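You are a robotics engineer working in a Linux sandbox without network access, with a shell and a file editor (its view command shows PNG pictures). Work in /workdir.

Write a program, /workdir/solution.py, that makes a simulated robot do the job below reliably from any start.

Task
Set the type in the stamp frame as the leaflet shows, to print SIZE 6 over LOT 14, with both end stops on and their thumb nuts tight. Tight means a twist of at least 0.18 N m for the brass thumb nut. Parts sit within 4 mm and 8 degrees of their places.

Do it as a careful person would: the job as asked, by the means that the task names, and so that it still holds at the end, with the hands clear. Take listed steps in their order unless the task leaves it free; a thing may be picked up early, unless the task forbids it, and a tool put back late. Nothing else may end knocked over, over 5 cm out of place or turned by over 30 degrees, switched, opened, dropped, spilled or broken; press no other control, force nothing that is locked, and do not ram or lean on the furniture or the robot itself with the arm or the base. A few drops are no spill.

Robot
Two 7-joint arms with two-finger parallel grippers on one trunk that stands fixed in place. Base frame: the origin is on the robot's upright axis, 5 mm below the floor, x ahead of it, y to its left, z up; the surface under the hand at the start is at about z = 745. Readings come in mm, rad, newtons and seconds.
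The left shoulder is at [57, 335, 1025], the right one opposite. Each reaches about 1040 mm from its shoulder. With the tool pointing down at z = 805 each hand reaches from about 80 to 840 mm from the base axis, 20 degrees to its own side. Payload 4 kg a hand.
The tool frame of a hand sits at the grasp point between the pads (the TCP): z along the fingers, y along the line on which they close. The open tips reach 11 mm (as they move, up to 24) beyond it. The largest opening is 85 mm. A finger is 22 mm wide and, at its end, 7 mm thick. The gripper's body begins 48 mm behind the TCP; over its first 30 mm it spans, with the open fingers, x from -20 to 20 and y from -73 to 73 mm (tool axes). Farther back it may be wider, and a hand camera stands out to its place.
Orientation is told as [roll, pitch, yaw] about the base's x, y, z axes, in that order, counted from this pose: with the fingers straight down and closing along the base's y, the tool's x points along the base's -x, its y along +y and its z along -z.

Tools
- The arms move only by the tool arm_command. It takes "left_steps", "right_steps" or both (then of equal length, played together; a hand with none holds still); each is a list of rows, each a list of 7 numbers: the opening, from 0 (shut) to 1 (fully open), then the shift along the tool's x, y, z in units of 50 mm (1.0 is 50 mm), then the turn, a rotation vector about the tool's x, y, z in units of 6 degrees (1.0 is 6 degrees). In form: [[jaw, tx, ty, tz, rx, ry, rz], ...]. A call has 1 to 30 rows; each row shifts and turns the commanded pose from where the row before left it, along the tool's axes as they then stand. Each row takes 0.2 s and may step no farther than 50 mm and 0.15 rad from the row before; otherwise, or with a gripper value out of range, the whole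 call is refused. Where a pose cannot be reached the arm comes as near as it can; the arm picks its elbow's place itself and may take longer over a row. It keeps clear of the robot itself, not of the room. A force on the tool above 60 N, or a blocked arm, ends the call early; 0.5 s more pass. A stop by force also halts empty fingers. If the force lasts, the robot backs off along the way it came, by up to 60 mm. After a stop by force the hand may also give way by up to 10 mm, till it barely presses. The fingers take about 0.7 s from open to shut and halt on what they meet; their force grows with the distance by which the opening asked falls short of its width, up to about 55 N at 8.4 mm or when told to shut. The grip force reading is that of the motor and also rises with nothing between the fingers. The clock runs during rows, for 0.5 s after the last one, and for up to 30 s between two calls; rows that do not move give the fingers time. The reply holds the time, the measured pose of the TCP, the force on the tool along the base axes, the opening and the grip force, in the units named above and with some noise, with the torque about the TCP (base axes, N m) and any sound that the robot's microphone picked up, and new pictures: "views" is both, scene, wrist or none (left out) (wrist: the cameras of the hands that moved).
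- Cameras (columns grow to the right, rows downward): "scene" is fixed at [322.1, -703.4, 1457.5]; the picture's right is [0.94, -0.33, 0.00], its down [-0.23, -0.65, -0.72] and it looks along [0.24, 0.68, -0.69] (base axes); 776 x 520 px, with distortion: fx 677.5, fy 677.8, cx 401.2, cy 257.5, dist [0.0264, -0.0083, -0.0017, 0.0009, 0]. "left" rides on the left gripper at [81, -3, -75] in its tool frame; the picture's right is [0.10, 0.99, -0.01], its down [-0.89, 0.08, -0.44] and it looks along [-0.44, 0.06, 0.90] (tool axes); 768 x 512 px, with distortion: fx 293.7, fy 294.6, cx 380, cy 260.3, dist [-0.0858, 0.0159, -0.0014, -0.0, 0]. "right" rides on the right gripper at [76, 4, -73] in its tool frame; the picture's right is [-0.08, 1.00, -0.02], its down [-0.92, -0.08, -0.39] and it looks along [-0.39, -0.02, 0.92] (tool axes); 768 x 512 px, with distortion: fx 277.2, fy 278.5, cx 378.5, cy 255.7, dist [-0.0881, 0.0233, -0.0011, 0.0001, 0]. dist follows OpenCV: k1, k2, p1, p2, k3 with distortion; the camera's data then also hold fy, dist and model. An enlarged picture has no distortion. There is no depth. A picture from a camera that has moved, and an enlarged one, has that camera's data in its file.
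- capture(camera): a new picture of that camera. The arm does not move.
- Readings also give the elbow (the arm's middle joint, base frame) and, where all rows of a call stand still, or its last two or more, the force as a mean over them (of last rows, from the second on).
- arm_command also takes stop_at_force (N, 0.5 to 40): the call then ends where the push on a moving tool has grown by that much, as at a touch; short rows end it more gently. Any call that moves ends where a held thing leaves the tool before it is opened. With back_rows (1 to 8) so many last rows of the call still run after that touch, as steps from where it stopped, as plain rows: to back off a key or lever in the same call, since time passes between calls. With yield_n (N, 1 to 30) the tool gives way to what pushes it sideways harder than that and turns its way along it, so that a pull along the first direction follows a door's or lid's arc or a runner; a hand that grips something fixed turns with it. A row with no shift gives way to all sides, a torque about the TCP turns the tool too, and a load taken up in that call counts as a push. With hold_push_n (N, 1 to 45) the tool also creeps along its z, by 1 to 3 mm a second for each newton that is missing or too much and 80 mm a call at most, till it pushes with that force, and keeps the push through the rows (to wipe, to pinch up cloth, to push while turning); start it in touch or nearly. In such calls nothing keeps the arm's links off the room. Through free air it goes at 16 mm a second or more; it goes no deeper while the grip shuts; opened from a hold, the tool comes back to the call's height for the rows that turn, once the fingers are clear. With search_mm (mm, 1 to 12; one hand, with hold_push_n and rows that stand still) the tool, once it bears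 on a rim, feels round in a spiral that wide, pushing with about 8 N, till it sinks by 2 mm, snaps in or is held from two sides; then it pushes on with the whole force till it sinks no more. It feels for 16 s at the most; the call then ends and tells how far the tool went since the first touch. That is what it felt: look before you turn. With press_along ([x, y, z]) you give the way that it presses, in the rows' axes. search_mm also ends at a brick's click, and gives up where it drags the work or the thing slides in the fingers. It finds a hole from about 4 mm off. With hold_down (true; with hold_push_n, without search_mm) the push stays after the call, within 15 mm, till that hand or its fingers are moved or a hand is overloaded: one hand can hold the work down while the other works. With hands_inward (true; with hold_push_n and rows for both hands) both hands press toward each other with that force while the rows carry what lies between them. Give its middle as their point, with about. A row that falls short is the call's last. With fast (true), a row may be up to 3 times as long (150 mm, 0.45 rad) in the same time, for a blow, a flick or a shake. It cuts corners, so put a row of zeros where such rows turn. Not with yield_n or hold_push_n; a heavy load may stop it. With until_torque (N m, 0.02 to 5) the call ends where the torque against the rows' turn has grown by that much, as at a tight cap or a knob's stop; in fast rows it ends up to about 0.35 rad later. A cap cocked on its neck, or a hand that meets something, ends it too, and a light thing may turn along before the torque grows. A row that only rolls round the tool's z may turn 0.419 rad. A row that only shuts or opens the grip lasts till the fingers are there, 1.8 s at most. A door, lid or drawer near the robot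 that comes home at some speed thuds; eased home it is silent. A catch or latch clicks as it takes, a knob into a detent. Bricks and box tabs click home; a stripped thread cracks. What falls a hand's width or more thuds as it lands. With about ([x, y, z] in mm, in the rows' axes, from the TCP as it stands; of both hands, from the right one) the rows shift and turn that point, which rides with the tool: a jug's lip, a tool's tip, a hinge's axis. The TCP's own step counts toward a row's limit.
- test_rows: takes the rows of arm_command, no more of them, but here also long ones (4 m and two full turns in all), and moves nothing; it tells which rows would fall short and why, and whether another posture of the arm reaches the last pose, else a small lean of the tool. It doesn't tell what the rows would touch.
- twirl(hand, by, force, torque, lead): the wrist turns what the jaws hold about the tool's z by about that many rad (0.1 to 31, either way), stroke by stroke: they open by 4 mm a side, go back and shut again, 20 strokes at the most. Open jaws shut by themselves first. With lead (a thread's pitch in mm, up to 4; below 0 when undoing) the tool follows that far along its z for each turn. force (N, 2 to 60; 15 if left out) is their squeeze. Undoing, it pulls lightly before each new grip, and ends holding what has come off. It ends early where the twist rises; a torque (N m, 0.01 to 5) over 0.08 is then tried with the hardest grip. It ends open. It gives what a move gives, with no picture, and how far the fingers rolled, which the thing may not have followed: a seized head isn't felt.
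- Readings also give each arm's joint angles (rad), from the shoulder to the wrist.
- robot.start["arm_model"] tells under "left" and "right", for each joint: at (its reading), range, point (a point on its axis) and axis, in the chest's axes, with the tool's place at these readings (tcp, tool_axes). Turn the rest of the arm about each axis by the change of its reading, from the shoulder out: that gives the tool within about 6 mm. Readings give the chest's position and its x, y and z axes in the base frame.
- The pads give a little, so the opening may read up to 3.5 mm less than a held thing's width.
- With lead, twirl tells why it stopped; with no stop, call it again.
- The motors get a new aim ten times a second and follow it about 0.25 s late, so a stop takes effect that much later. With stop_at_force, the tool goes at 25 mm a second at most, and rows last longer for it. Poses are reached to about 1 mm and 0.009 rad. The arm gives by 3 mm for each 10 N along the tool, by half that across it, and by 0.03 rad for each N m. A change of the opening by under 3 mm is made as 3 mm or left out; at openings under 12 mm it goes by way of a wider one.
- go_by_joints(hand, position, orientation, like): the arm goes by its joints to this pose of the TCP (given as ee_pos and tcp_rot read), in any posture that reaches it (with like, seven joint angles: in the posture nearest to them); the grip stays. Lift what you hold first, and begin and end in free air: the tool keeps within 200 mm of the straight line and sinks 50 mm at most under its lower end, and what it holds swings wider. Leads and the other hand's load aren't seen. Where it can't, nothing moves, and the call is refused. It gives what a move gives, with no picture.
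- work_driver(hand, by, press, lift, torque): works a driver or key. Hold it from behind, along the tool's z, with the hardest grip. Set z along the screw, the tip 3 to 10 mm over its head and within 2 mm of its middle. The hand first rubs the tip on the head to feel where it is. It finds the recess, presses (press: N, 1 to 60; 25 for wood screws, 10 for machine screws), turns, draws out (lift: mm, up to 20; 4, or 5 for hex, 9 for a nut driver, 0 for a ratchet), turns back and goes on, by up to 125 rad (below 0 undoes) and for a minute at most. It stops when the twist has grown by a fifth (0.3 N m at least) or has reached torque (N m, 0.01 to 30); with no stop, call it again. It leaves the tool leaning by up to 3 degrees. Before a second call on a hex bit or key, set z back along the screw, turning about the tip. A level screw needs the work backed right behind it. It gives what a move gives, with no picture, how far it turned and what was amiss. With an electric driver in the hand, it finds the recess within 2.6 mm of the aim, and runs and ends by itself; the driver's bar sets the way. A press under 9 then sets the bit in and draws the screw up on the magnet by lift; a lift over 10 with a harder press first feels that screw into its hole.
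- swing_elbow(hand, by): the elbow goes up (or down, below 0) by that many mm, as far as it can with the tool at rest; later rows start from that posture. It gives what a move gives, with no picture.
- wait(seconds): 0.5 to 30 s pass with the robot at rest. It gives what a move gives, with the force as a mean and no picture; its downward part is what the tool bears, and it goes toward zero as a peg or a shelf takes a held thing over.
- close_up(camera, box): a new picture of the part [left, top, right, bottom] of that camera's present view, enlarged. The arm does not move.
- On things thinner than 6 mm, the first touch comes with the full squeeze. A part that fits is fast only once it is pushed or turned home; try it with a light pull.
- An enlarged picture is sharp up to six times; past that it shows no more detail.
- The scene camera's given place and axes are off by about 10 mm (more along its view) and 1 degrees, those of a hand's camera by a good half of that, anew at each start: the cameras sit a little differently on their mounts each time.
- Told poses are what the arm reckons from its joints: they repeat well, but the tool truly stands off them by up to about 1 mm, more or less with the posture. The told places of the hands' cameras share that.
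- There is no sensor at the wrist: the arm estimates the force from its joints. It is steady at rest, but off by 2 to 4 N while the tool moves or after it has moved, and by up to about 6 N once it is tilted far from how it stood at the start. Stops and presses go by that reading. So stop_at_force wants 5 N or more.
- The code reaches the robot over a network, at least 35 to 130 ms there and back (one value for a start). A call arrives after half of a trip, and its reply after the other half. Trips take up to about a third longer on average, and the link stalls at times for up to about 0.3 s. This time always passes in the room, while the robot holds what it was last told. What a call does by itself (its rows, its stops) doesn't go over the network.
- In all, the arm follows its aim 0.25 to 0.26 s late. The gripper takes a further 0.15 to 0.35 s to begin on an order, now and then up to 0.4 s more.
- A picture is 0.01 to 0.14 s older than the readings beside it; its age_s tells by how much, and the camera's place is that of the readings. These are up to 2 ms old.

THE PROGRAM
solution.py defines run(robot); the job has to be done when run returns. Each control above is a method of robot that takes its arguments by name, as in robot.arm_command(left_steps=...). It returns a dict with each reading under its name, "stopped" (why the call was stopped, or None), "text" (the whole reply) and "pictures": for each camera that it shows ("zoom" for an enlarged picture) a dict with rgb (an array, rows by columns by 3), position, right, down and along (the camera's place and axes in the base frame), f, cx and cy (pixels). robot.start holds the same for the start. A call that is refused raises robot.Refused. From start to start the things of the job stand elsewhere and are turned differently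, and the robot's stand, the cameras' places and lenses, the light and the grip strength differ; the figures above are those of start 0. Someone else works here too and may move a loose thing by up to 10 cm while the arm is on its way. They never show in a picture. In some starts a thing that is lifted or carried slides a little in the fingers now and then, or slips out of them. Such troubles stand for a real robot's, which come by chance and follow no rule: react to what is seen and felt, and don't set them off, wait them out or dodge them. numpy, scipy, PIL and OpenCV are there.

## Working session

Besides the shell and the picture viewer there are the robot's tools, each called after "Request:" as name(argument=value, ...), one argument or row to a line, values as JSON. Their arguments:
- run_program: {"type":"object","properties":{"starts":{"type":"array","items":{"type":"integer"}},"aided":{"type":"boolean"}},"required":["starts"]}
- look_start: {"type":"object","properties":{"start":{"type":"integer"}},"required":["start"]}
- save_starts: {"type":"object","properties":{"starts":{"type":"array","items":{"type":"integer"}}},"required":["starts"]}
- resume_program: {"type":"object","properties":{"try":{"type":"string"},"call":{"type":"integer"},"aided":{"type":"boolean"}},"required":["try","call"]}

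Start 0 reads:
t: 0.0
left_ee_pos: [479.1, 256.5, 999.3]
left_tcp_rot: [0.002, 0.0, -0.002]
left_ft_force: [0.0, 0.0, 0.0]
left_wrist_torque: [0.0, 0.0, 0.0]
left_width: 85.1
left_gripper_force: 0.0
left_joint angles: [-0.536, 0.559, -1.127, 1.6, 0.518, 1.318, 2.477]
left_elbow: [242.9, 449.1, 1385.3]
right_ee_pos: [519.5, -160.3, 1033.8]
right_tcp_rot: [0.0, 0.0, 0.0]
right_ft_force: [0.0, 0.0, 0.0]
right_wrist_torque: [0.0, 0.0, 0.0]
right_width: 85.1
right_gripper_force: 0.1
right_joint angles: [-0.042, 0.532, -0.679, 1.304, 0.328, 1.417, 2.524]
right_elbow: [270.0, -346.1, 1389.1]
chest position: [-0.1, -0.1, 1024.7]
chest axes: [[1.0, -0.0001, 0.0], [0.0001, 1.0, 0.0], [0.0, 0.0, 1.0]]
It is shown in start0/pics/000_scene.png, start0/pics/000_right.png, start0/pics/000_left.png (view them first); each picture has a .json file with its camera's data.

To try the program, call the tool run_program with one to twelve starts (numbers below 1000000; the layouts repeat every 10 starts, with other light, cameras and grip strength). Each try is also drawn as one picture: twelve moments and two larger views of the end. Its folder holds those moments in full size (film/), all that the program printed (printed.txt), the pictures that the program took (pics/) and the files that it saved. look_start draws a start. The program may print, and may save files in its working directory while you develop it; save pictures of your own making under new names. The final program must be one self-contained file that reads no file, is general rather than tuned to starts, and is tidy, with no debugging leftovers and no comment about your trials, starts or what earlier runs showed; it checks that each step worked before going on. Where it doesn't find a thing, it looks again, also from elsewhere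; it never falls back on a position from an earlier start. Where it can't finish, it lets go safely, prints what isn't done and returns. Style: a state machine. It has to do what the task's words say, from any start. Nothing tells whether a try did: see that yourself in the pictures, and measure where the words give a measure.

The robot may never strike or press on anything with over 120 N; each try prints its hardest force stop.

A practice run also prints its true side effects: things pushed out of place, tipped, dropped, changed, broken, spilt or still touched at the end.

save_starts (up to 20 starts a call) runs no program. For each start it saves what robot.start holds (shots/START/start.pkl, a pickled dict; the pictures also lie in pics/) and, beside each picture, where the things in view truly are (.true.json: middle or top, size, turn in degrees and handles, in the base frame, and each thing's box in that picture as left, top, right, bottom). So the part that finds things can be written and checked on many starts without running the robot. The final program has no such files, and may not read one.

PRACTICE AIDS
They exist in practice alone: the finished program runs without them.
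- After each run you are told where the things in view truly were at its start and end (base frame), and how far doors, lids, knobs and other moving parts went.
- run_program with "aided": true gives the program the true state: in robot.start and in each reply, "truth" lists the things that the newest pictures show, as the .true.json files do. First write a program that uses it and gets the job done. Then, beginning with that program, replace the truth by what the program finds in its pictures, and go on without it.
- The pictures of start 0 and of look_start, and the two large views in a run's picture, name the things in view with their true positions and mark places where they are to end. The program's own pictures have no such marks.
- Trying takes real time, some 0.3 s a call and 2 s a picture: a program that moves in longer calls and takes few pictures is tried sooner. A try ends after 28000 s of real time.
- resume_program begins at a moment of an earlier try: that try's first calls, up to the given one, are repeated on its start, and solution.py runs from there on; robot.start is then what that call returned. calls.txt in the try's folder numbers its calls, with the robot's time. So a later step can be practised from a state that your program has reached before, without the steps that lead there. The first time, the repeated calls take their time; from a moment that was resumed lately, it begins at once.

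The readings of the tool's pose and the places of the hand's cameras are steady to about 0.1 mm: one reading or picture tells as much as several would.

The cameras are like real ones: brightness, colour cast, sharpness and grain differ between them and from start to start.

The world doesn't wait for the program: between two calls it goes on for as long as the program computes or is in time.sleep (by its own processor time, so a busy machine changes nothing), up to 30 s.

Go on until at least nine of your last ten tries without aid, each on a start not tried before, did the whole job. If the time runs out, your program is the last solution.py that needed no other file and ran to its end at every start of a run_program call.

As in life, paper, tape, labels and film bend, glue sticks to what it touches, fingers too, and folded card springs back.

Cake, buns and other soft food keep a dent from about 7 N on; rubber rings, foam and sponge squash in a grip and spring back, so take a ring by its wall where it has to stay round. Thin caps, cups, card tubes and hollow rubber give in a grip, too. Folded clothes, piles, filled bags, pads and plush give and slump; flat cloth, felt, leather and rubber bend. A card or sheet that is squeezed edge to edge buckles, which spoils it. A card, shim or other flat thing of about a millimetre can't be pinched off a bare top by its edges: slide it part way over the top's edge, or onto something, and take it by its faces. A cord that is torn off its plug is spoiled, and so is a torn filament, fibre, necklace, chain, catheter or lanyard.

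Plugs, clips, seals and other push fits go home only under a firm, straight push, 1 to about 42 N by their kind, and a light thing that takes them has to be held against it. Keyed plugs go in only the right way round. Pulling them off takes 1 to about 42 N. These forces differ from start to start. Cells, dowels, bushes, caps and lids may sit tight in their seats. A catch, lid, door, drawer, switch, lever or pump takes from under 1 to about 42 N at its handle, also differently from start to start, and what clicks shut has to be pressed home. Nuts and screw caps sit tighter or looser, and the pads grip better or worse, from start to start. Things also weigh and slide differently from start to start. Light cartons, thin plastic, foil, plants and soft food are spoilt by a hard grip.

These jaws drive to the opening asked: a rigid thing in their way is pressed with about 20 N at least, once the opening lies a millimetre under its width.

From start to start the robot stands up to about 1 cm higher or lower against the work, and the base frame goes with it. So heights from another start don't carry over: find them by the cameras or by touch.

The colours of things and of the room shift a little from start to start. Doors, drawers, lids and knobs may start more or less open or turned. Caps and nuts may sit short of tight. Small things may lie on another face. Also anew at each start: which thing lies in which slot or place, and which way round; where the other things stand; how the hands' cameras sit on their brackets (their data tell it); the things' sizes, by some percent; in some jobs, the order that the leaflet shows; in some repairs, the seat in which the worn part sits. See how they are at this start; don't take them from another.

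View /workdir/start0/pics/000_scene.png

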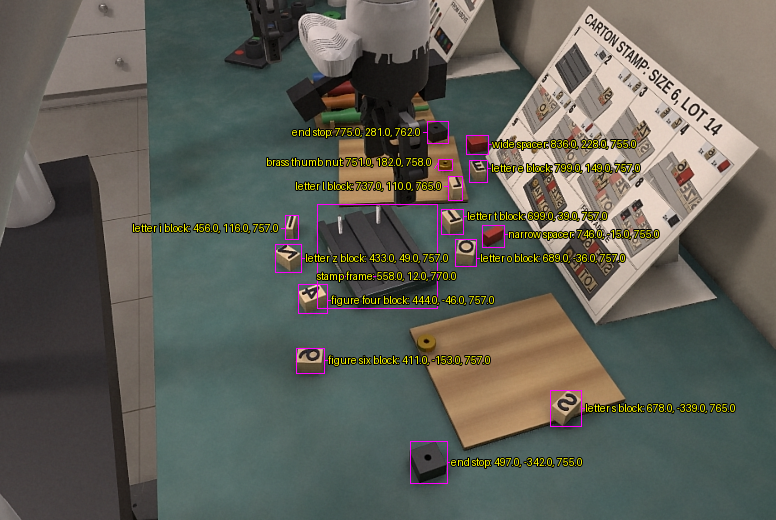

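View /workdir/start0/pics/000_right.png

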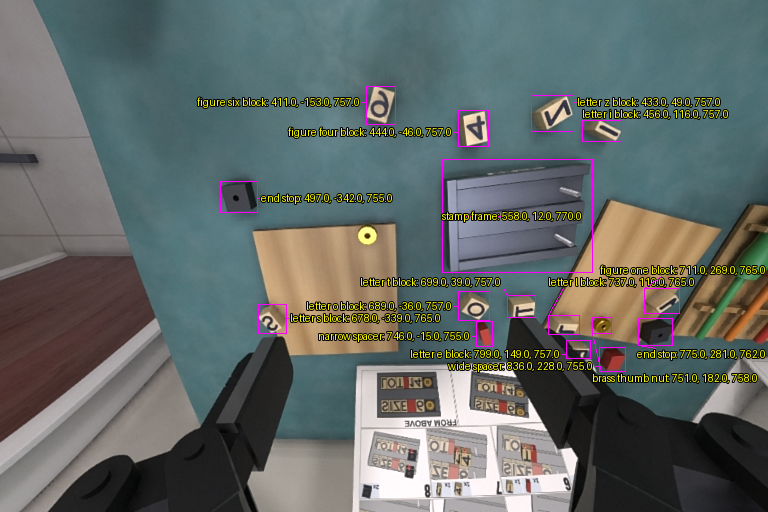

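View /workdir/start0/pics/000_left.png

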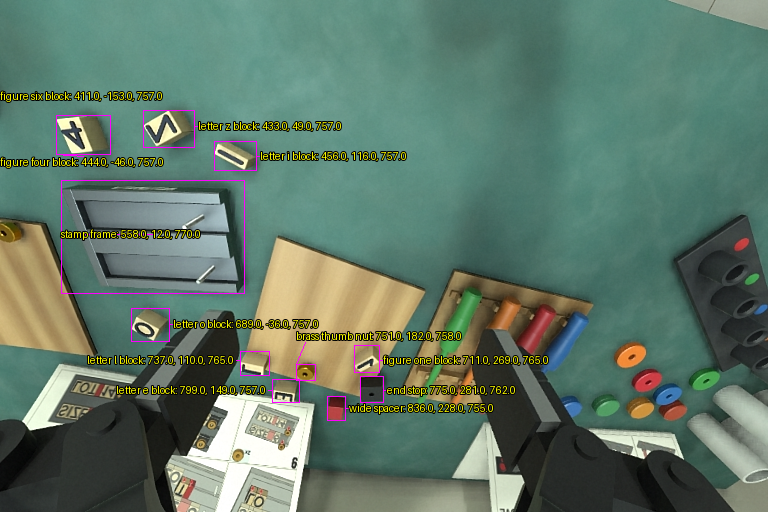

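```bash
cd /workdir; ls -laR . | head -50; cat start0/pics/*.json; nproc; free -g; python3 -c "import sys,cv2,numpy,scipy,PIL;print(sys.version,cv2.__version__,numpy.__version__,scipy.__version__,PIL.__version__)"; pip list 2>/dev/null
```

```text
.:
total 16
drwxr-xr-x  4 agent agent 4096 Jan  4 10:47 .
drwxr-xr-x 22 root  root  4096 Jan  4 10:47 ..
drwxr-xr-x  2 agent agent 4096 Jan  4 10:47 pics
drwxr-xr-x  3 agent agent 4096 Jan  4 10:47 start0

./pics:
total 8
drwxr-xr-x 2 agent agent 4096 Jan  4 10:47 .
drwxr-xr-x 4 agent agent 4096 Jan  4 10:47 ..

./start0:
total 12
drwxr-xr-x 3 agent agent 4096 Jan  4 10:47 .
drwxr-xr-x 4 agent agent 4096 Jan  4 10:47 ..
drwxr-xr-x 2 agent agent 4096 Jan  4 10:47 pics

./start0/pics:
total 1568
drwxr-xr-x 2 agent agent   4096 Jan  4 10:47 .
drwxr-xr-x 3 agent agent   4096 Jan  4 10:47 ..
-rw-r--r-- 1 agent agent    272 Jan  1  1970 000_left.json
-rw-r--r-- 1 agent agent 526286 Jan  1  1970 000_left.png
-rw-r--r-- 1 agent agent    277 Jan  1  1970 000_right.json
-rw-r--r-- 1 agent agent 488641 Jan  1  1970 000_right.png
-rw-r--r-- 1 agent agent    276 Jan  1  1970 000_scene.json
-rw-r--r-- 1 agent agent 564403 Jan  1  1970 000_scene.png
{"position": [398.1, 254.1, 1074.1], "right": [-0.0975, 0.9951, 0.0152], "down": [0.8917, 0.0805, 0.4454], "along": [0.442, 0.0569, -0.8952], "f": 293.7, "cx": 380.0, "cy": 260.3, "fy": 294.6, "dist": [-0.0858, 0.0159, -0.0014, -0.0, 0], "model": "radial", "age_s": 0.128}{"position": [445.5, -156.8, 1107.5], "right": [0.0845, 0.9963, 0.0168], "down": [0.9169, -0.0843, 0.3902], "along": [0.3902, -0.0176, -0.9206], "f": 277.2, "cx": 378.5, "cy": 255.7, "fy": 278.5, "dist": [-0.0881, 0.0233, -0.0011, 0.0001, 0], "model": "radial", "age_s": 0.127}{"position": [322.1, -703.4, 1457.5], "right": [0.9427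, -0.3335, 0.0], "down": [-0.2304, -0.6512, -0.7231], "along": [0.2411, 0.6817, -0.6908], "f": 677.5, "cx": 401.2, "cy": 257.5, "fy": 677.8, "dist": [0.0264, -0.0083, -0.0017, 0.0009, 0], "model": "radial", "age_s": 0.127}2
               total        used        free      shared  buff/cache   available
Mem:               3           0           3           0           0           3
Swap:              0           0           0
3.13.15 (main, Aug  5 2026, 12:25:43) [GCC 15.3.0] 4.12.0 2.3.5 1.16.1 12.3.0
```

Request:
save_starts(
  starts=[0,1,2,3,4,5,6,7,8,9,10,11,12,13,14,15,16,17,18,19],
)

```text
shots/0: start.pkl, pics/000_scene.true.json, pics/000_right.true.json, pics/000_left.true.json
shots/1: start.pkl, pics/000_scene.true.json, pics/000_right.true.json, pics/000_left.true.json
shots/2: start.pkl, pics/000_scene.true.json, pics/000_right.true.json, pics/000_left.true.json
shots/3: start.pkl, pics/000_scene.true.json, pics/000_right.true.json, pics/000_left.true.json
shots/4: start.pkl, pics/000_scene.true.json, pics/000_right.true.json, pics/000_left.true.json
shots/5: start.pkl, pics/000_scene.true.json, pics/000_right.true.json, pics/000_left.true.json
shots/6: start.pkl, pics/000_scene.true.json, pics/000_right.true.json, pics/000_left.true.json
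shots/7: start.pkl, pics/000_scene.true.json, pics/000_right.true.json, pics/000_left.true.json
shots/8: start.pkl, pics/000_scene.true.json, pics/000_right.true.json, pics/000_left.true.json
shots/9: start.pkl, pics/000_scene.true.json, pics/000_right.true.json, pics/000_left.true.json
shots/10: start.pkl, pics/000_scene.true.json, pics/000_right.true.json, pics/000_left.true.json
shots/11: start.pkl, pics/000_scene.true.json, pics/000_right.true.json, pics/000_left.true.json
shots/12: start.pkl, pics/000_scene.true.json, pics/000_right.true.json, pics/000_left.true.json
shots/13: start.pkl, pics/000_scene.true.json, pics/000_right.true.json, pics/000_left.true.json
shots/14: start.pkl, pics/000_scene.true.json, pics/000_right.true.json, pics/000_left.true.json
shots/15: start.pkl, pics/000_scene.true.json, pics/000_right.true.json, pics/000_left.true.json
shots/16: start.pkl, pics/000_scene.true.json, pics/000_right.true.json, pics/000_left.true.json
shots/17: start.pkl, pics/000_scene.true.json, pics/000_right.true.json, pics/000_left.true.json
shots/18: start.pkl, pics/000_scene.true.json, pics/000_right.true.json, pics/000_left.true.json
shots/19: start.pkl, pics/000_scene.true.json, pics/000_right.true.json, pics/000_left.true.json
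```

```bash
cd /workdir; python3 - <<'E'
import pickle, json, numpy as np, sys, site
print(site.getsitepackages())
import os
print(os.listdir(site.getsitepackages()[0]))
d=pickle.load(open('shots/0/start.pkl','rb'))
for k,v in d.items():
    if k=='pictures':
        for c,p in v.items(): print(c,{a:(b if a!='rgb' else b.shape) for a,b in p.items()})
    else: print(k,v)
for s in range(20):
    th={}
    for c in ['scene','left','right']:
        for t in json.load(open(f'shots/{s}/pics/000_{c}.true.json'))['things']:
            th[(t['name'],tuple(t['centre']))]=t
    print('START',s, len(th))
    if s<12:
      for t in th.values(): print('  ',t['name'],t['centre'],t['size'],t['yaw'],t['tilt'],t['foot_top_z'],{k:v for k,v in t.items() if k not in('name','centre','size','yaw','tilt','foot_top_z','box')})
E
```

```text
['numpy.libs', 'mujoco', 'glfw', 'absl', 'numpy', 'mujoco.libs', 'pyopengl-3.1.10.dist-info', 'scipy', 'scipy-1.16.1.dist-info', 'pillow-12.3.0.dist-info', 'fsspec-2024.12.0.dist-info', 'fsspec', 'numpy-2.3.5.dist-info', 'importlib_resources', 'absl_py-2.2.2.dist-info', 'etils', 'glfw-2.10.0.dist-info', 'OpenGL', 'zipp', 'mujoco-3.10.0.dist-info', '__pycache__', 'PIL', 'pillow.libs', 'etils-1.12.0.dist-info', 'typing_extensions-4.15.0.dist-info', 'typing_extensions.py', 'importlib_resources-6.4.4.dist-info', 'zipp-3.21.0.dist-info', 'scipy.libs']
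stopped None
text t: 0.0
left_ee_pos: [479.1, 256.5, 999.3]
left_tcp_rot: [0.002, 0.0, -0.002]
left_ft_force: [0.0, 0.0, 0.0]
left_wrist_torque: [0.0, 0.0, 0.0]
left_width: 85.1
left_gripper_force: 0.0
left_joint angles: [-0.536, 0.559, -1.127, 1.6, 0.518, 1.318, 2.477]
left_elbow: [242.9, 449.1, 1385.3]
right_ee_pos: [519.5, -160.3, 1033.8]
right_tcp_rot: [0.0, 0.0, 0.0]
right_ft_force: [0.0, 0.0, 0.0]
right_wrist_torque: [0.0, 0.0, 0.0]
right_width: 85.1
right_gripper_force: 0.1
right_joint angles: [-0.042, 0.532, -0.679, 1.304, 0.328, 1.417, 2.524]
right_elbow: [270.0, -346.1, 1389.1]
chest position: [-0.1, -0.1, 1024.7]
chest axes: [[1.0, -0.0001, 0.0], [0.0001, 1.0, 0.0], [0.0, 0.0, 1.0]]
t 0.0
left_ee_pos [479.1, 256.5, 999.3]
left_tcp_rot [0.002, 0.0, -0.002]
left_ft_force [0.0, 0.0, 0.0]
left_wrist_torque [0.0, 0.0, 0.0]
left_width 85.1
left_gripper_force 0.0
left_joint angles [-0.536, 0.559, -1.127, 1.6, 0.518, 1.318, 2.477]
left_elbow [242.9, 449.1, 1385.3]
right_ee_pos [519.5, -160.3, 1033.8]
right_tcp_rot [0.0, 0.0, 0.0]
right_ft_force [0.0, 0.0, 0.0]
right_wrist_torque [0.0, 0.0, 0.0]
right_width 85.1
right_gripper_force 0.1
right_joint angles [-0.042, 0.532, -0.679, 1.304, 0.328, 1.417, 2.524]
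right_elbow [270.0, -346.1, 1389.1]
chest position [-0.1, -0.1, 1024.7]
chest axes [[1.0, -0.0001, 0.0], [0.0001, 1.0, 0.0], [0.0, 0.0, 1.0]]
scene {'position': array([ 322.1, -703.4, 1457.5]), 'right': array([ 0.9427, -0.3335,  0.    ]), 'down': array([-0.2304, -0.6512, -0.7231]), 'along': array([ 0.2411,  0.6817, -0.6908]), 'f': 677.5, 'cx': 401.2, 'cy': 257.5, 'fy': 677.8, 'dist': array([ 0.0264, -0.0083, -0.0017,  0.0009,  0.    ]), 'model': 'radial', 'age_s': 0.127, 'rgb': (520, 776, 3)}
right {'position': array([ 445.5, -156.8, 1107.5]), 'right': array([0.0845, 0.9963, 0.0168]), 'down': array([ 0.9169, -0.0843,  0.3902]), 'along': array([ 0.3902, -0.0176, -0.9206]), 'f': 277.2, 'cx': 378.5, 'cy': 255.7, 'fy': 278.5, 'dist': array([-0.0881,  0.0233, -0.0011,  0.0001,  0.    ]), 'model': 'radial', 'age_s': 0.127, 'rgb': (512, 768, 3)}
left {'position': array([ 398.1,  254.1, 1074.1]), 'right': array([-0.0975,  0.9951,  0.0152]), 'down': array([0.8917, 0.0805, 0.4454]), 'along': array([ 0.442 ,  0.0569, -0.8952]), 'f': 293.7, 'cx': 380.0, 'cy': 260.3, 'fy': 294.6, 'dist': array([-0.0858,  0.0159, -0.0014, -0.    ,  0.    ]), 'model': 'radial', 'age_s': 0.128, 'rgb': (512, 768, 3)}
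arm_model {'left': {'at': [-0.53669, 0.55781, -1.12696, 1.59977, 0.51766, 1.31703, 2.47715], 'range': [[-3.05433, 3.05433], [-2.19911, 2.19911], [-3.05433, 3.05433], [0.03491, 2.53073], [-3.05433, 3.05433], [-2.04204, 2.04204], [-3.05433, 3.05433]], 'point': [[60.0, 330.0, -128.4], [57.3, 334.6, 0.0], [149.7, 397.0, 178.5], [242.6, 449.1, 360.0], [398.5, 319.7, 310.6], [479.1, 256.3, 283.9], [479.0, 256.4, 116.5]], 'axis': [[0.0, 0.0, -1.0], [-0.5113, 0.8594, 0.0], [0.455, 0.2707, 0.8484], [0.439, 0.7607, -0.4781], [0.7613, -0.5975, -0.2517], [0.6176, 0.7865, 0.001], [0.0001, 0.0011, -1.0]], 'slides': [False, False, False, False, False, False, False], 'tcp': [479.0, 256.5, -25.6], 'tool_axes': [[-1.0, 0.0013, -0.0001], [0.0013, 1.0, 0.0011], [0.0001, 0.0011, -1.0]]}, 'right': {'at': [-0.04154, 0.53215, -0.67841, 1.30324, 0.32795, 1.41703, 2.52392], 'range': [[-3.05433, 3.05433], [-2.19911, 2.19911], [-3.05433, 3.05433], [0.03491, 2.53073], [-3.05433, 3.05433], [-2.04204, 2.04204], [-3.05433, 3.05433]], 'point': [[60.0, -330.0, -128.4], [59.8, -335.4, 0.0], [166.2, -346.2, 181.3], [269.6, -345.5, 364.6], [434.2, -221.1, 334.7], [519.5, -160.4, 318.5], [519.4, -160.2, 151.0]], 'axis': [[0.0, 0.0, 1.0], [0.0416, 0.9991, 0.0], [-0.5069, 0.0211, -0.8617], [-0.508, 0.8004, 0.3184], [-0.8057, -0.5723, 0.1531], [-0.5791, 0.8153, 0.0], [0.0, -0.0001, 1.0]], 'slides': [False, False, False, False, False, False, False], 'tcp': [519.4, -160.2, 9.0], 'tool_axes': [[-1.0, 0.0001, 0.0], [0.0001, 1.0, 0.0001], [0.0, 0.0001, -1.0]]}}
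START 0 16
   stamp frame [558.0, 12.0, 770.0] [180.0, 123.0, 50.0] -88.0 0 [745.0, 795.0] {}
   letter s block [678.0, -339.0, 765.0] [20.0, 33.0, 25.0] 113.0 0 [752.0, 777.0] {}
   letter i block [456.0, 116.0, 757.0] [11.0, 33.0, 25.0] 155.0 0 [745.0, 769.0] {}
   letter z block [433.0, 49.0, 757.0] [22.0, 33.0, 25.0] 27.0 0 [745.0, 769.0] {}
   letter e block [799.0, 149.0, 757.0] [19.0, 33.0, 25.0] 173.0 0 [745.0, 769.0] {}
   wide spacer [836.0, 228.0, 755.0] [24.0, 33.0, 20.0] 87.0 0 [745.0, 765.0] {}
   figure six block [411.0, -153.0, 757.0] [24.0, 33.0, 25.0] 68.0 0 [745.0, 769.0] {}
   letter l block [737.0, 110.0, 765.0] [17.0, 33.0, 25.0] -10.0 0 [752.0, 777.0] {}
   letter o block [689.0, -36.0, 757.0] [27.0, 33.0, 25.0] 147.0 0 [745.0, 769.0] {}
   letter t block [699.0, 39.0, 757.0] [23.0, 33.0, 25.0] -177.0 0 [745.0, 769.0] {}
   narrow spacer [746.0, -15.0, 755.0] [14.0, 33.0, 20.0] 106.0 0 [745.0, 765.0] {}
   figure one block [711.0, 269.0, 765.0] [15.0, 33.0, 25.0] 42.0 0 [752.0, 777.0] {}
   figure four block [444.0, -46.0, 757.0] [25.0, 33.0, 25.0] -81.0 0 [745.0, 769.0] {}
   end stop [775.0, 281.0, 762.0] [32.0, 33.0, 20.0] 8.0 0 [752.0, 773.0] {}
   end stop [497.0, -342.0, 755.0] [32.0, 33.0, 20.0] -90.0 0 [745.0, 765.0] {}
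   brass thumb nut [751.0, 182.0, 758.0] [26.0, 26.0, 12.0] -99.0 0 [752.0, 765.0] {}
START 1 16
   stamp frame [544.0, -19.0, 770.0] [185.0, 126.0, 52.0] -90.0 0 [745.0, 796.0] {}
   letter s block [876.0, -205.0, 757.0] [21.0, 34.0, 25.0] -65.0 0 [745.0, 770.0] {}
   letter i block [650.0, 3.0, 757.0] [12.0, 34.0, 25.0] 33.0 0 [745.0, 770.0] {}
   letter z block [739.0, -162.0, 765.0] [23.0, 34.0, 25.0] -13.0 0 [752.0, 778.0] {}
   letter e block [697.0, 232.0, 765.0] [19.0, 34.0, 25.0] 92.0 0 [752.0, 778.0] {}
   wide spacer [618.0, 315.0, 763.0] [25.0, 34.0, 21.0] 52.0 0 [752.0, 774.0] {}
   figure six block [715.0, 38.0, 757.0] [24.0, 34.0, 25.0] 5.0 0 [745.0, 770.0] {}
   letter l block [657.0, 85.0, 757.0] [18.0, 34.0, 25.0] -24.0 0 [745.0, 770.0] {}
   letter o block [494.0, 184.0, 757.0] [27.0, 34.0, 25.0] -157.0 0 [745.0, 770.0] {}
   letter t block [582.0, 155.0, 762.0] [23.0, 34.0, 25.0] -54.0 18 [744.0, 780.0] {}
   narrow spacer [652.0, -62.0, 755.0] [14.0, 34.0, 21.0] 12.0 0 [745.0, 766.0] {}
   figure one block [694.0, 315.0, 765.0] [15.0, 34.0, 25.0] -88.0 0 [752.0, 778.0] {}
   figure four block [769.0, -251.0, 765.0] [26.0, 34.0, 25.0] -64.0 0 [752.0, 778.0] {}
   end stop [771.0, 161.0, 763.0] [33.0, 34.0, 21.0] 127.0 0 [752.0, 774.0] {}
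   end stop [537.0, -328.0, 755.0] [33.0, 34.0, 21.0] -177.0 0 [745.0, 766.0] {}
   brass thumb nut [662.0, 309.0, 759.0] [26.0, 26.0, 13.0] -36.0 0 [752.0, 765.0] {}
START 2 16
   stamp frame [519.0, 59.0, 759.0] [188.0, 128.0, 52.0] -157.0 0 [733.0, 785.0] {}
   letter s block [731.0, 83.0, 745.0] [21.0, 34.0, 26.0] -89.0 0 [732.0, 758.0] {}
   letter i block [548.0, -170.0, 753.0] [12.0, 34.0, 26.0] -155.0 0 [740.0, 766.0] {}
   letter z block [714.0, -80.0, 753.0] [23.0, 34.0, 26.0] -56.0 0 [740.0, 766.0] {}
   letter e block [739.0, 264.0, 753.0] [20.0, 34.0, 26.0] -38.0 0 [740.0, 766.0] {}
   wide spacer [455.0, 194.0, 743.0] [26.0, 34.0, 21.0] -82.0 0 [732.0, 754.0] {}
   figure six block [679.0, 107.0, 745.0] [25.0, 34.0, 26.0] -145.0 0 [732.0, 758.0] {}
   letter l block [506.0, 322.0, 745.0] [18.0, 34.0, 26.0] -65.0 0 [732.0, 758.0] {}
   letter o block [628.0, -232.0, 753.0] [28.0, 34.0, 26.0] 76.0 0 [740.0, 766.0] {}
   letter t block [752.0, 137.0, 745.0] [24.0, 34.0, 26.0] 67.0 0 [732.0, 758.0] {}
   narrow spacer [762.0, 33.0, 743.0] [15.0, 34.0, 21.0] 26.0 0 [732.0, 754.0] {}
   figure one block [703.0, 360.0, 753.0] [16.0, 34.0, 26.0] -134.0 0 [740.0, 766.0] {}
   figure four block [848.0, -215.0, 745.0] [26.0, 34.0, 26.0] 176.0 0 [732.0, 758.0] {}
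   end stop [712.0, 9.0, 743.0] [33.0, 34.0, 21.0] 79.0 0 [733.0, 754.0] {}
   end stop [410.0, -286.0, 743.0] [33.0, 34.0, 21.0] -7.0 0 [733.0, 754.0] {}
   brass thumb nut [372.0, 236.0, 739.0] [27.0, 27.0, 13.0] -17.0 0 [733.0, 745.0] {}
START 3 16
   stamp frame [593.0, 96.0, 767.0] [173.0, 118.0, 48.0] -82.0 0 [743.0, 791.0] {}
   letter s block [725.0, 105.0, 754.0] [20.0, 31.0, 24.0] -81.0 0 [743.0, 766.0] {}
   letter i block [729.0, -9.0, 754.0] [11.0, 31.0, 24.0] 22.0 0 [743.0, 766.0] {}
   letter z block [584.0, -277.0, 754.0] [21.0, 31.0, 24.0] 96.0 0 [743.0, 766.0] {}
   letter e block [600.0, 348.0, 762.0] [18.0, 31.0, 24.0] 39.0 0 [750.0, 774.0] {}
   wide spacer [733.0, 52.0, 753.0] [23.0, 31.0, 20.0] -89.0 0 [743.0, 762.0] {}
   figure six block [633.0, 240.0, 762.0] [23.0, 31.0, 24.0] 67.0 0 [750.0, 774.0] {}
   letter l block [828.0, 364.0, 754.0] [17.0, 31.0, 24.0] -58.0 0 [743.0, 766.0] {}
   letter o block [405.0, 20.0, 754.0] [26.0, 31.0, 24.0] -140.0 0 [743.0, 766.0] {}
   letter t block [682.0, 374.0, 762.0] [22.0, 31.0, 24.0] 88.0 0 [750.0, 774.0] {}
   narrow spacer [774.0, -180.0, 753.0] [13.0, 31.0, 20.0] 110.0 0 [743.0, 762.0] {}
   figure one block [724.0, 154.0, 754.0] [14.0, 31.0, 24.0] -176.0 0 [743.0, 766.0] {}
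   figure four block [824.0, -195.0, 754.0] [24.0, 31.0, 24.0] -7.0 0 [743.0, 766.0] {}
   end stop [430.0, 231.0, 753.0] [31.0, 31.0, 20.0] -122.0 0 [743.0, 762.0] {}
   end stop [392.0, -48.0, 753.0] [31.0, 31.0, 20.0] 158.0 0 [743.0, 762.0] {}
   brass thumb nut [526.0, 322.0, 756.0] [25.0, 25.0, 12.0] 47.0 0 [750.0, 762.0] {}
START 4 16
   stamp frame [507.0, 45.0, 759.0] [189.0, 129.0, 53.0] -93.0 0 [733.0, 786.0] {}
   letter s block [798.0, -64.0, 746.0] [21.0, 34.0, 26.0] 170.0 0 [733.0, 759.0] {}
   letter i block [639.0, -62.0, 746.0] [12.0, 34.0, 26.0] -102.0 0 [733.0, 759.0] {}
   letter z block [702.0, -331.0, 746.0] [23.0, 34.0, 26.0] -63.0 0 [733.0, 759.0] {}
   letter e block [577.0, 292.0, 746.0] [20.0, 34.0, 26.0] -38.0 0 [733.0, 759.0] {}
   wide spacer [658.0, 21.0, 744.0] [26.0, 34.0, 21.0] -5.0 0 [733.0, 754.0] {}
   figure six block [792.0, 3.0, 746.0] [25.0, 34.0, 26.0] 12.0 0 [733.0, 759.0] {}
   letter l block [808.0, 217.0, 754.0] [18.0, 34.0, 26.0] 178.0 0 [741.0, 767.0] {}
   letter o block [527.0, -316.0, 746.0] [28.0, 34.0, 26.0] -23.0 0 [733.0, 759.0] {}
   letter t block [621.0, 185.0, 754.0] [24.0, 34.0, 26.0] 93.0 0 [741.0, 767.0] {}
   narrow spacer [723.0, -40.0, 744.0] [15.0, 34.0, 21.0] -47.0 0 [733.0, 754.0] {}
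   figure one block [523.0, -137.0, 746.0] [16.0, 34.0, 26.0] -157.0 0 [733.0, 759.0] {}
   figure four block [762.0, -182.0, 754.0] [26.0, 34.0, 26.0] -89.0 0 [741.0, 767.0] {}
   end stop [670.0, 311.0, 752.0] [33.0, 34.0, 21.0] 101.0 0 [741.0, 763.0] {}
   end stop [737.0, 61.0, 744.0] [33.0, 34.0, 21.0] 67.0 0 [733.0, 754.0] {}
   brass thumb nut [708.0, 346.0, 741.0] [27.0, 27.0, 13.0] -3.0 17 [731.0, 751.0] {}
START 5 16
   stamp frame [518.0, 16.0, 761.0] [165.0, 113.0, 46.0] -30.0 0 [738.0, 784.0] {}
   letter s block [675.0, 8.0, 749.0] [19.0, 30.0, 23.0] -54.0 0 [738.0, 760.0] {}
   letter i block [453.0, 155.0, 749.0] [10.0, 30.0, 23.0] 92.0 0 [738.0, 760.0] {}
   letter z block [574.0, 127.0, 757.0] [20.0, 30.0, 23.0] -66.0 0 [746.0, 769.0] {}
   letter e block [576.0, 198.0, 757.0] [17.0, 30.0, 23.0] -28.0 0 [746.0, 769.0] {}
   wide spacer [664.0, -184.0, 755.0] [22.0, 30.0, 19.0] 63.0 0 [746.0, 765.0] {}
   figure six block [711.0, 254.0, 757.0] [22.0, 30.0, 23.0] -55.0 0 [746.0, 769.0] {}
   letter l block [781.0, -36.0, 749.0] [16.0, 30.0, 23.0] -74.0 0 [738.0, 760.0] {}
   letter o block [565.0, -254.0, 754.0] [24.0, 30.0, 23.0] 56.0 19 [737.0, 771.0] {}
   letter t block [717.0, 348.0, 749.0] [21.0, 30.0, 23.0] -71.0 0 [738.0, 760.0] {}
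   narrow spacer [631.0, -249.0, 755.0] [13.0, 30.0, 19.0] -114.0 0 [746.0, 765.0] {}
   figure one block [820.0, 266.0, 749.0] [14.0, 30.0, 23.0] -135.0 0 [738.0, 760.0] {}
   figure four block [533.0, -169.0, 749.0] [23.0, 30.0, 23.0] -80.0 0 [738.0, 760.0] {}
   end stop [686.0, 187.0, 755.0] [29.0, 30.0, 19.0] -112.0 0 [746.0, 765.0] {}
   end stop [728.0, -233.0, 755.0] [29.0, 30.0, 19.0] 73.0 0 [746.0, 765.0] {}
   brass thumb nut [500.0, 245.0, 743.0] [23.0, 23.0, 11.0] 27.0 0 [738.0, 749.0] {}
START 6 16
   stamp frame [541.0, 72.0, 761.0] [181.0, 123.0, 50.0] -169.0 0 [736.0, 786.0] {}
   letter s block [843.0, -98.0, 746.0] [21.0, 33.0, 25.0] -158.0 90 [736.0, 756.0] {}
   letter i block [615.0, -88.0, 757.0] [11.0, 33.0, 25.0] 81.0 0 [744.0, 769.0] {}
   letter z block [743.0, -163.0, 757.0] [22.0, 33.0, 25.0] -121.0 0 [744.0, 769.0] {}
   letter e block [524.0, 313.0, 748.0] [19.0, 33.0, 25.0] -114.0 0 [736.0, 760.0] {}
   wide spacer [678.0, 419.0, 755.0] [25.0, 33.0, 21.0] 99.0 0 [744.0, 765.0] {}
   figure six block [709.0, -316.0, 748.0] [24.0, 33.0, 25.0] -40.0 0 [736.0, 760.0] {}
   letter l block [830.0, 380.0, 748.0] [17.0, 33.0, 25.0] 10.0 0 [736.0, 760.0] {}
   letter o block [457.0, 231.0, 748.0] [27.0, 33.0, 25.0] 2.0 0 [736.0, 760.0] {}
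   letter t block [757.0, 421.0, 757.0] [23.0, 33.0, 25.0] -20.0 0 [744.0, 769.0] {}
   narrow spacer [583.0, -37.0, 746.0] [14.0, 33.0, 21.0] 9.0 0 [736.0, 756.0] {}
   figure one block [708.0, 110.0, 748.0] [15.0, 33.0, 25.0] 165.0 0 [736.0, 760.0] {}
   figure four block [508.0, -197.0, 748.0] [25.0, 33.0, 25.0] -34.0 0 [736.0, 760.0] {}
   end stop [424.0, 285.0, 746.0] [32.0, 33.0, 21.0] -11.0 0 [736.0, 756.0] {}
   end stop [768.0, 133.0, 746.0] [32.0, 33.0, 21.0] -26.0 0 [736.0, 756.0] {}
   brass thumb nut [614.0, 393.0, 750.0] [26.0, 26.0, 12.0] 178.0 0 [744.0, 757.0] {}
START 7 16
   stamp frame [551.0, 63.0, 761.0] [166.0, 113.0, 46.0] -86.0 0 [738.0, 785.0] {}
   letter s block [708.0, -12.0, 750.0] [19.0, 30.0, 23.0] -61.0 0 [738.0, 761.0] {}
   letter i block [775.0, 142.0, 750.0] [10.0, 30.0, 23.0] -10.0 0 [738.0, 761.0] {}
   letter z block [688.0, 312.0, 757.0] [20.0, 30.0, 23.0] -136.0 0 [746.0, 769.0] {}
   letter e block [674.0, -74.0, 757.0] [17.0, 30.0, 23.0] -113.0 0 [746.0, 769.0] {}
   wide spacer [721.0, 66.0, 748.0] [22.0, 30.0, 19.0] 73.0 0 [738.0, 757.0] {}
   figure six block [453.0, -96.0, 750.0] [22.0, 30.0, 23.0] 31.0 0 [738.0, 761.0] {}
   letter l block [411.0, 164.0, 750.0] [16.0, 30.0, 23.0] -143.0 0 [738.0, 761.0] {}
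   letter o block [783.0, -236.0, 750.0] [24.0, 30.0, 23.0] -31.0 0 [738.0, 761.0] {}
   letter t block [523.0, 293.0, 750.0] [21.0, 30.0, 23.0] -113.0 0 [738.0, 761.0] {}
   narrow spacer [764.0, -108.0, 748.0] [13.0, 30.0, 19.0] 29.0 0 [738.0, 757.0] {}
   figure one block [737.0, 308.0, 757.0] [14.0, 30.0, 23.0] -17.0 0 [746.0, 769.0] {}
   figure four block [507.0, -305.0, 750.0] [23.0, 30.0, 23.0] -167.0 0 [738.0, 761.0] {}
   end stop [698.0, 203.0, 756.0] [29.0, 30.0, 19.0] -1.0 0 [746.0, 765.0] {}
   end stop [449.0, 58.0, 748.0] [29.0, 30.0, 19.0] -78.0 0 [738.0, 757.0] {}
   brass thumb nut [777.0, 254.0, 744.0] [24.0, 24.0, 11.0] -83.0 0 [738.0, 750.0] {}
START 8 16
   stamp frame [578.0, 139.0, 763.0] [175.0, 119.0, 49.0] -73.0 0 [739.0, 788.0] {}
   letter s block [575.0, -138.0, 759.0] [20.0, 32.0, 24.0] -162.0 0 [747.0, 771.0] {}
   letter i block [772.0, 63.0, 751.0] [11.0, 32.0, 24.0] -168.0 0 [739.0, 763.0] {}
   letter z block [723.0, -247.0, 751.0] [21.0, 32.0, 24.0] -19.0 0 [739.0, 763.0] {}
   letter e block [705.0, 199.0, 751.0] [18.0, 32.0, 24.0] 17.0 0 [739.0, 763.0] {}
   wide spacer [521.0, 321.0, 749.0] [24.0, 32.0, 20.0] 28.0 0 [739.0, 759.0] {}
   figure six block [444.0, -109.0, 751.0] [23.0, 32.0, 24.0] 49.0 0 [739.0, 763.0] {}
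   letter l block [648.0, 348.0, 759.0] [17.0, 32.0, 24.0] -33.0 0 [747.0, 771.0] {}
   letter o block [525.0, -44.0, 751.0] [26.0, 32.0, 24.0] -169.0 0 [739.0, 763.0] {}
   letter t block [717.0, 140.0, 751.0] [22.0, 32.0, 24.0] -147.0 0 [739.0, 763.0] {}
   narrow spacer [836.0, -211.0, 749.0] [14.0, 32.0, 20.0] 100.0 0 [739.0, 759.0] {}
   figure one block [783.0, 183.0, 751.0] [14.0, 32.0, 24.0] -134.0 0 [739.0, 763.0] {}
   figure four block [723.0, -145.0, 759.0] [24.0, 32.0, 24.0] 14.0 0 [747.0, 771.0] {}
   end stop [700.0, 381.0, 757.0] [31.0, 32.0, 20.0] 35.0 0 [747.0, 767.0] {}
   end stop [856.0, -143.0, 749.0] [31.0, 32.0, 20.0] -176.0 0 [739.0, 759.0] {}
   brass thumb nut [582.0, 440.0, 753.0] [25.0, 25.0, 12.0] 123.0 0 [747.0, 759.0] {}
START 9 16
   stamp frame [479.0, 57.0, 754.0] [175.0, 119.0, 49.0] -178.0 0 [730.0, 779.0] {}
   letter s block [643.0, -53.0, 750.0] [20.0, 32.0, 24.0] 80.0 0 [738.0, 762.0] {}
   letter i block [647.0, 138.0, 742.0] [11.0, 32.0, 24.0] -25.0 0 [730.0, 754.0] {}
   letter z block [711.0, 107.0, 742.0] [21.0, 32.0, 24.0] 31.0 0 [730.0, 754.0] {}
   letter e block [763.0, 341.0, 750.0] [18.0, 32.0, 24.0] 22.0 0 [738.0, 762.0] {}
   wide spacer [815.0, 340.0, 746.0] [24.0, 32.0, 20.0] 26.0 27 [729.0, 763.0] {}
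   figure six block [838.0, -218.0, 742.0] [23.0, 32.0, 24.0] 173.0 0 [730.0, 754.0] {}
   letter l block [614.0, 65.0, 742.0] [17.0, 32.0, 24.0] 153.0 0 [730.0, 754.0] {}
   letter o block [449.0, 200.0, 742.0] [26.0, 32.0, 24.0] -161.0 0 [730.0, 754.0] {}
   letter t block [721.0, 45.0, 742.0] [22.0, 32.0, 24.0] -171.0 0 [730.0, 754.0] {}
   narrow spacer [787.0, -281.0, 740.0] [14.0, 32.0, 20.0] 169.0 0 [730.0, 750.0] {}
   figure one block [655.0, -1.0, 742.0] [14.0, 32.0, 24.0] 88.0 0 [730.0, 754.0] {}
   figure four block [432.0, -218.0, 742.0] [24.0, 32.0, 24.0] -108.0 0 [730.0, 754.0] {}
   end stop [629.0, 393.0, 748.0] [31.0, 32.0, 20.0] 2.0 0 [738.0, 758.0] {}
   end stop [436.0, -153.0, 740.0] [31.0, 32.0, 20.0] 118.0 0 [730.0, 750.0] {}
   brass thumb nut [741.0, 233.0, 744.0] [25.0, 25.0, 12.0] 152.0 0 [738.0, 750.0] {}
START 10 16
   stamp frame [558.0, 12.0, 770.0] [180.0, 123.0, 50.0] -88.0 0 [745.0, 795.0] {}
   letter s block [678.0, -339.0, 765.0] [20.0, 33.0, 25.0] 113.0 0 [752.0, 777.0] {}
   letter i block [456.0, 116.0, 757.0] [11.0, 33.0, 25.0] 155.0 0 [745.0, 769.0] {}
   letter z block [433.0, 49.0, 757.0] [22.0, 33.0, 25.0] 27.0 0 [745.0, 769.0] {}
   letter e block [799.0, 149.0, 757.0] [19.0, 33.0, 25.0] 173.0 0 [745.0, 769.0] {}
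   wide spacer [836.0, 228.0, 755.0] [24.0, 33.0, 20.0] 87.0 0 [745.0, 765.0] {}
   figure six block [411.0, -153.0, 757.0] [24.0, 33.0, 25.0] 68.0 0 [745.0, 769.0] {}
   letter l block [737.0, 110.0, 765.0] [17.0, 33.0, 25.0] -10.0 0 [752.0, 777.0] {}
   letter o block [689.0, -36.0, 757.0] [27.0, 33.0, 25.0] 147.0 0 [745.0, 769.0] {}
   letter t block [699.0, 39.0, 757.0] [23.0, 33.0, 25.0] -177.0 0 [745.0, 769.0] {}
   narrow spacer [746.0, -15.0, 755.0] [14.0, 33.0, 20.0] 106.0 0 [745.0, 765.0] {}
   figure one block [711.0, 269.0, 765.0] [15.0, 33.0, 25.0] 42.0 0 [752.0, 777.0] {}
   figure four block [444.0, -46.0, 757.0] [25.0, 33.0, 25.0] -81.0 0 [745.0, 769.0] {}
   end stop [775.0, 281.0, 762.0] [32.0, 33.0, 20.0] 8.0 0 [752.0, 773.0] {}
   end stop [497.0, -342.0, 755.0] [32.0, 33.0, 20.0] -90.0 0 [745.0, 765.0] {}
   brass thumb nut [751.0, 182.0, 758.0] [26.0, 26.0, 12.0] -99.0 0 [752.0, 765.0] {}
START 11 16
   stamp frame [544.0, -19.0, 770.0] [185.0, 126.0, 52.0] -90.0 0 [745.0, 796.0] {}
   letter s block [876.0, -205.0, 757.0] [21.0, 34.0, 25.0] -65.0 0 [745.0, 770.0] {}
   letter i block [650.0, 3.0, 757.0] [12.0, 34.0, 25.0] 33.0 0 [745.0, 770.0] {}
   letter z block [739.0, -162.0, 765.0] [23.0, 34.0, 25.0] -13.0 0 [752.0, 778.0] {}
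   letter e block [697.0, 232.0, 765.0] [19.0, 34.0, 25.0] 92.0 0 [752.0, 778.0] {}
   wide spacer [618.0, 315.0, 763.0] [25.0, 34.0, 21.0] 52.0 0 [752.0, 774.0] {}
   figure six block [715.0, 38.0, 757.0] [24.0, 34.0, 25.0] 5.0 0 [745.0, 770.0] {}
   letter l block [657.0, 85.0, 757.0] [18.0, 34.0, 25.0] -24.0 0 [745.0, 770.0] {}
   letter o block [494.0, 184.0, 757.0] [27.0, 34.0, 25.0] -157.0 0 [745.0, 770.0] {}
   letter t block [582.0, 155.0, 762.0] [23.0, 34.0, 25.0] -54.0 18 [744.0, 780.0] {}
   narrow spacer [652.0, -62.0, 755.0] [14.0, 34.0, 21.0] 12.0 0 [745.0, 766.0] {}
   figure one block [694.0, 315.0, 765.0] [15.0, 34.0, 25.0] -88.0 0 [752.0, 778.0] {}
   figure four block [769.0, -251.0, 765.0] [26.0, 34.0, 25.0] -64.0 0 [752.0, 778.0] {}
   end stop [771.0, 161.0, 763.0] [33.0, 34.0, 21.0] 127.0 0 [752.0, 774.0] {}
   end stop [537.0, -328.0, 755.0] [33.0, 34.0, 21.0] -177.0 0 [745.0, 766.0] {}
   brass thumb nut [662.0, 309.0, 759.0] [26.0, 26.0, 13.0] -36.0 0 [752.0, 765.0] {}
START 12 16
START 13 16
START 14 16
START 15 16
START 16 16
START 17 16
START 18 16
START 19 16
```

```bash
cd /workdir; mkdir -p v; python3 - <<'E'
import cv2,numpy as np
for n,r in (('a',range(0,6)),('b',range(6,12))):
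    ims=[cv2.imread(f'shots/{s}/pics/000_scene.png') for s in r]
    cv2.imwrite(f'v/scenes_{n}.png',np.vstack([np.hstack(ims[i:i+2]) for i in range(0,6,2)]))
E
```

```text
(no output)
```

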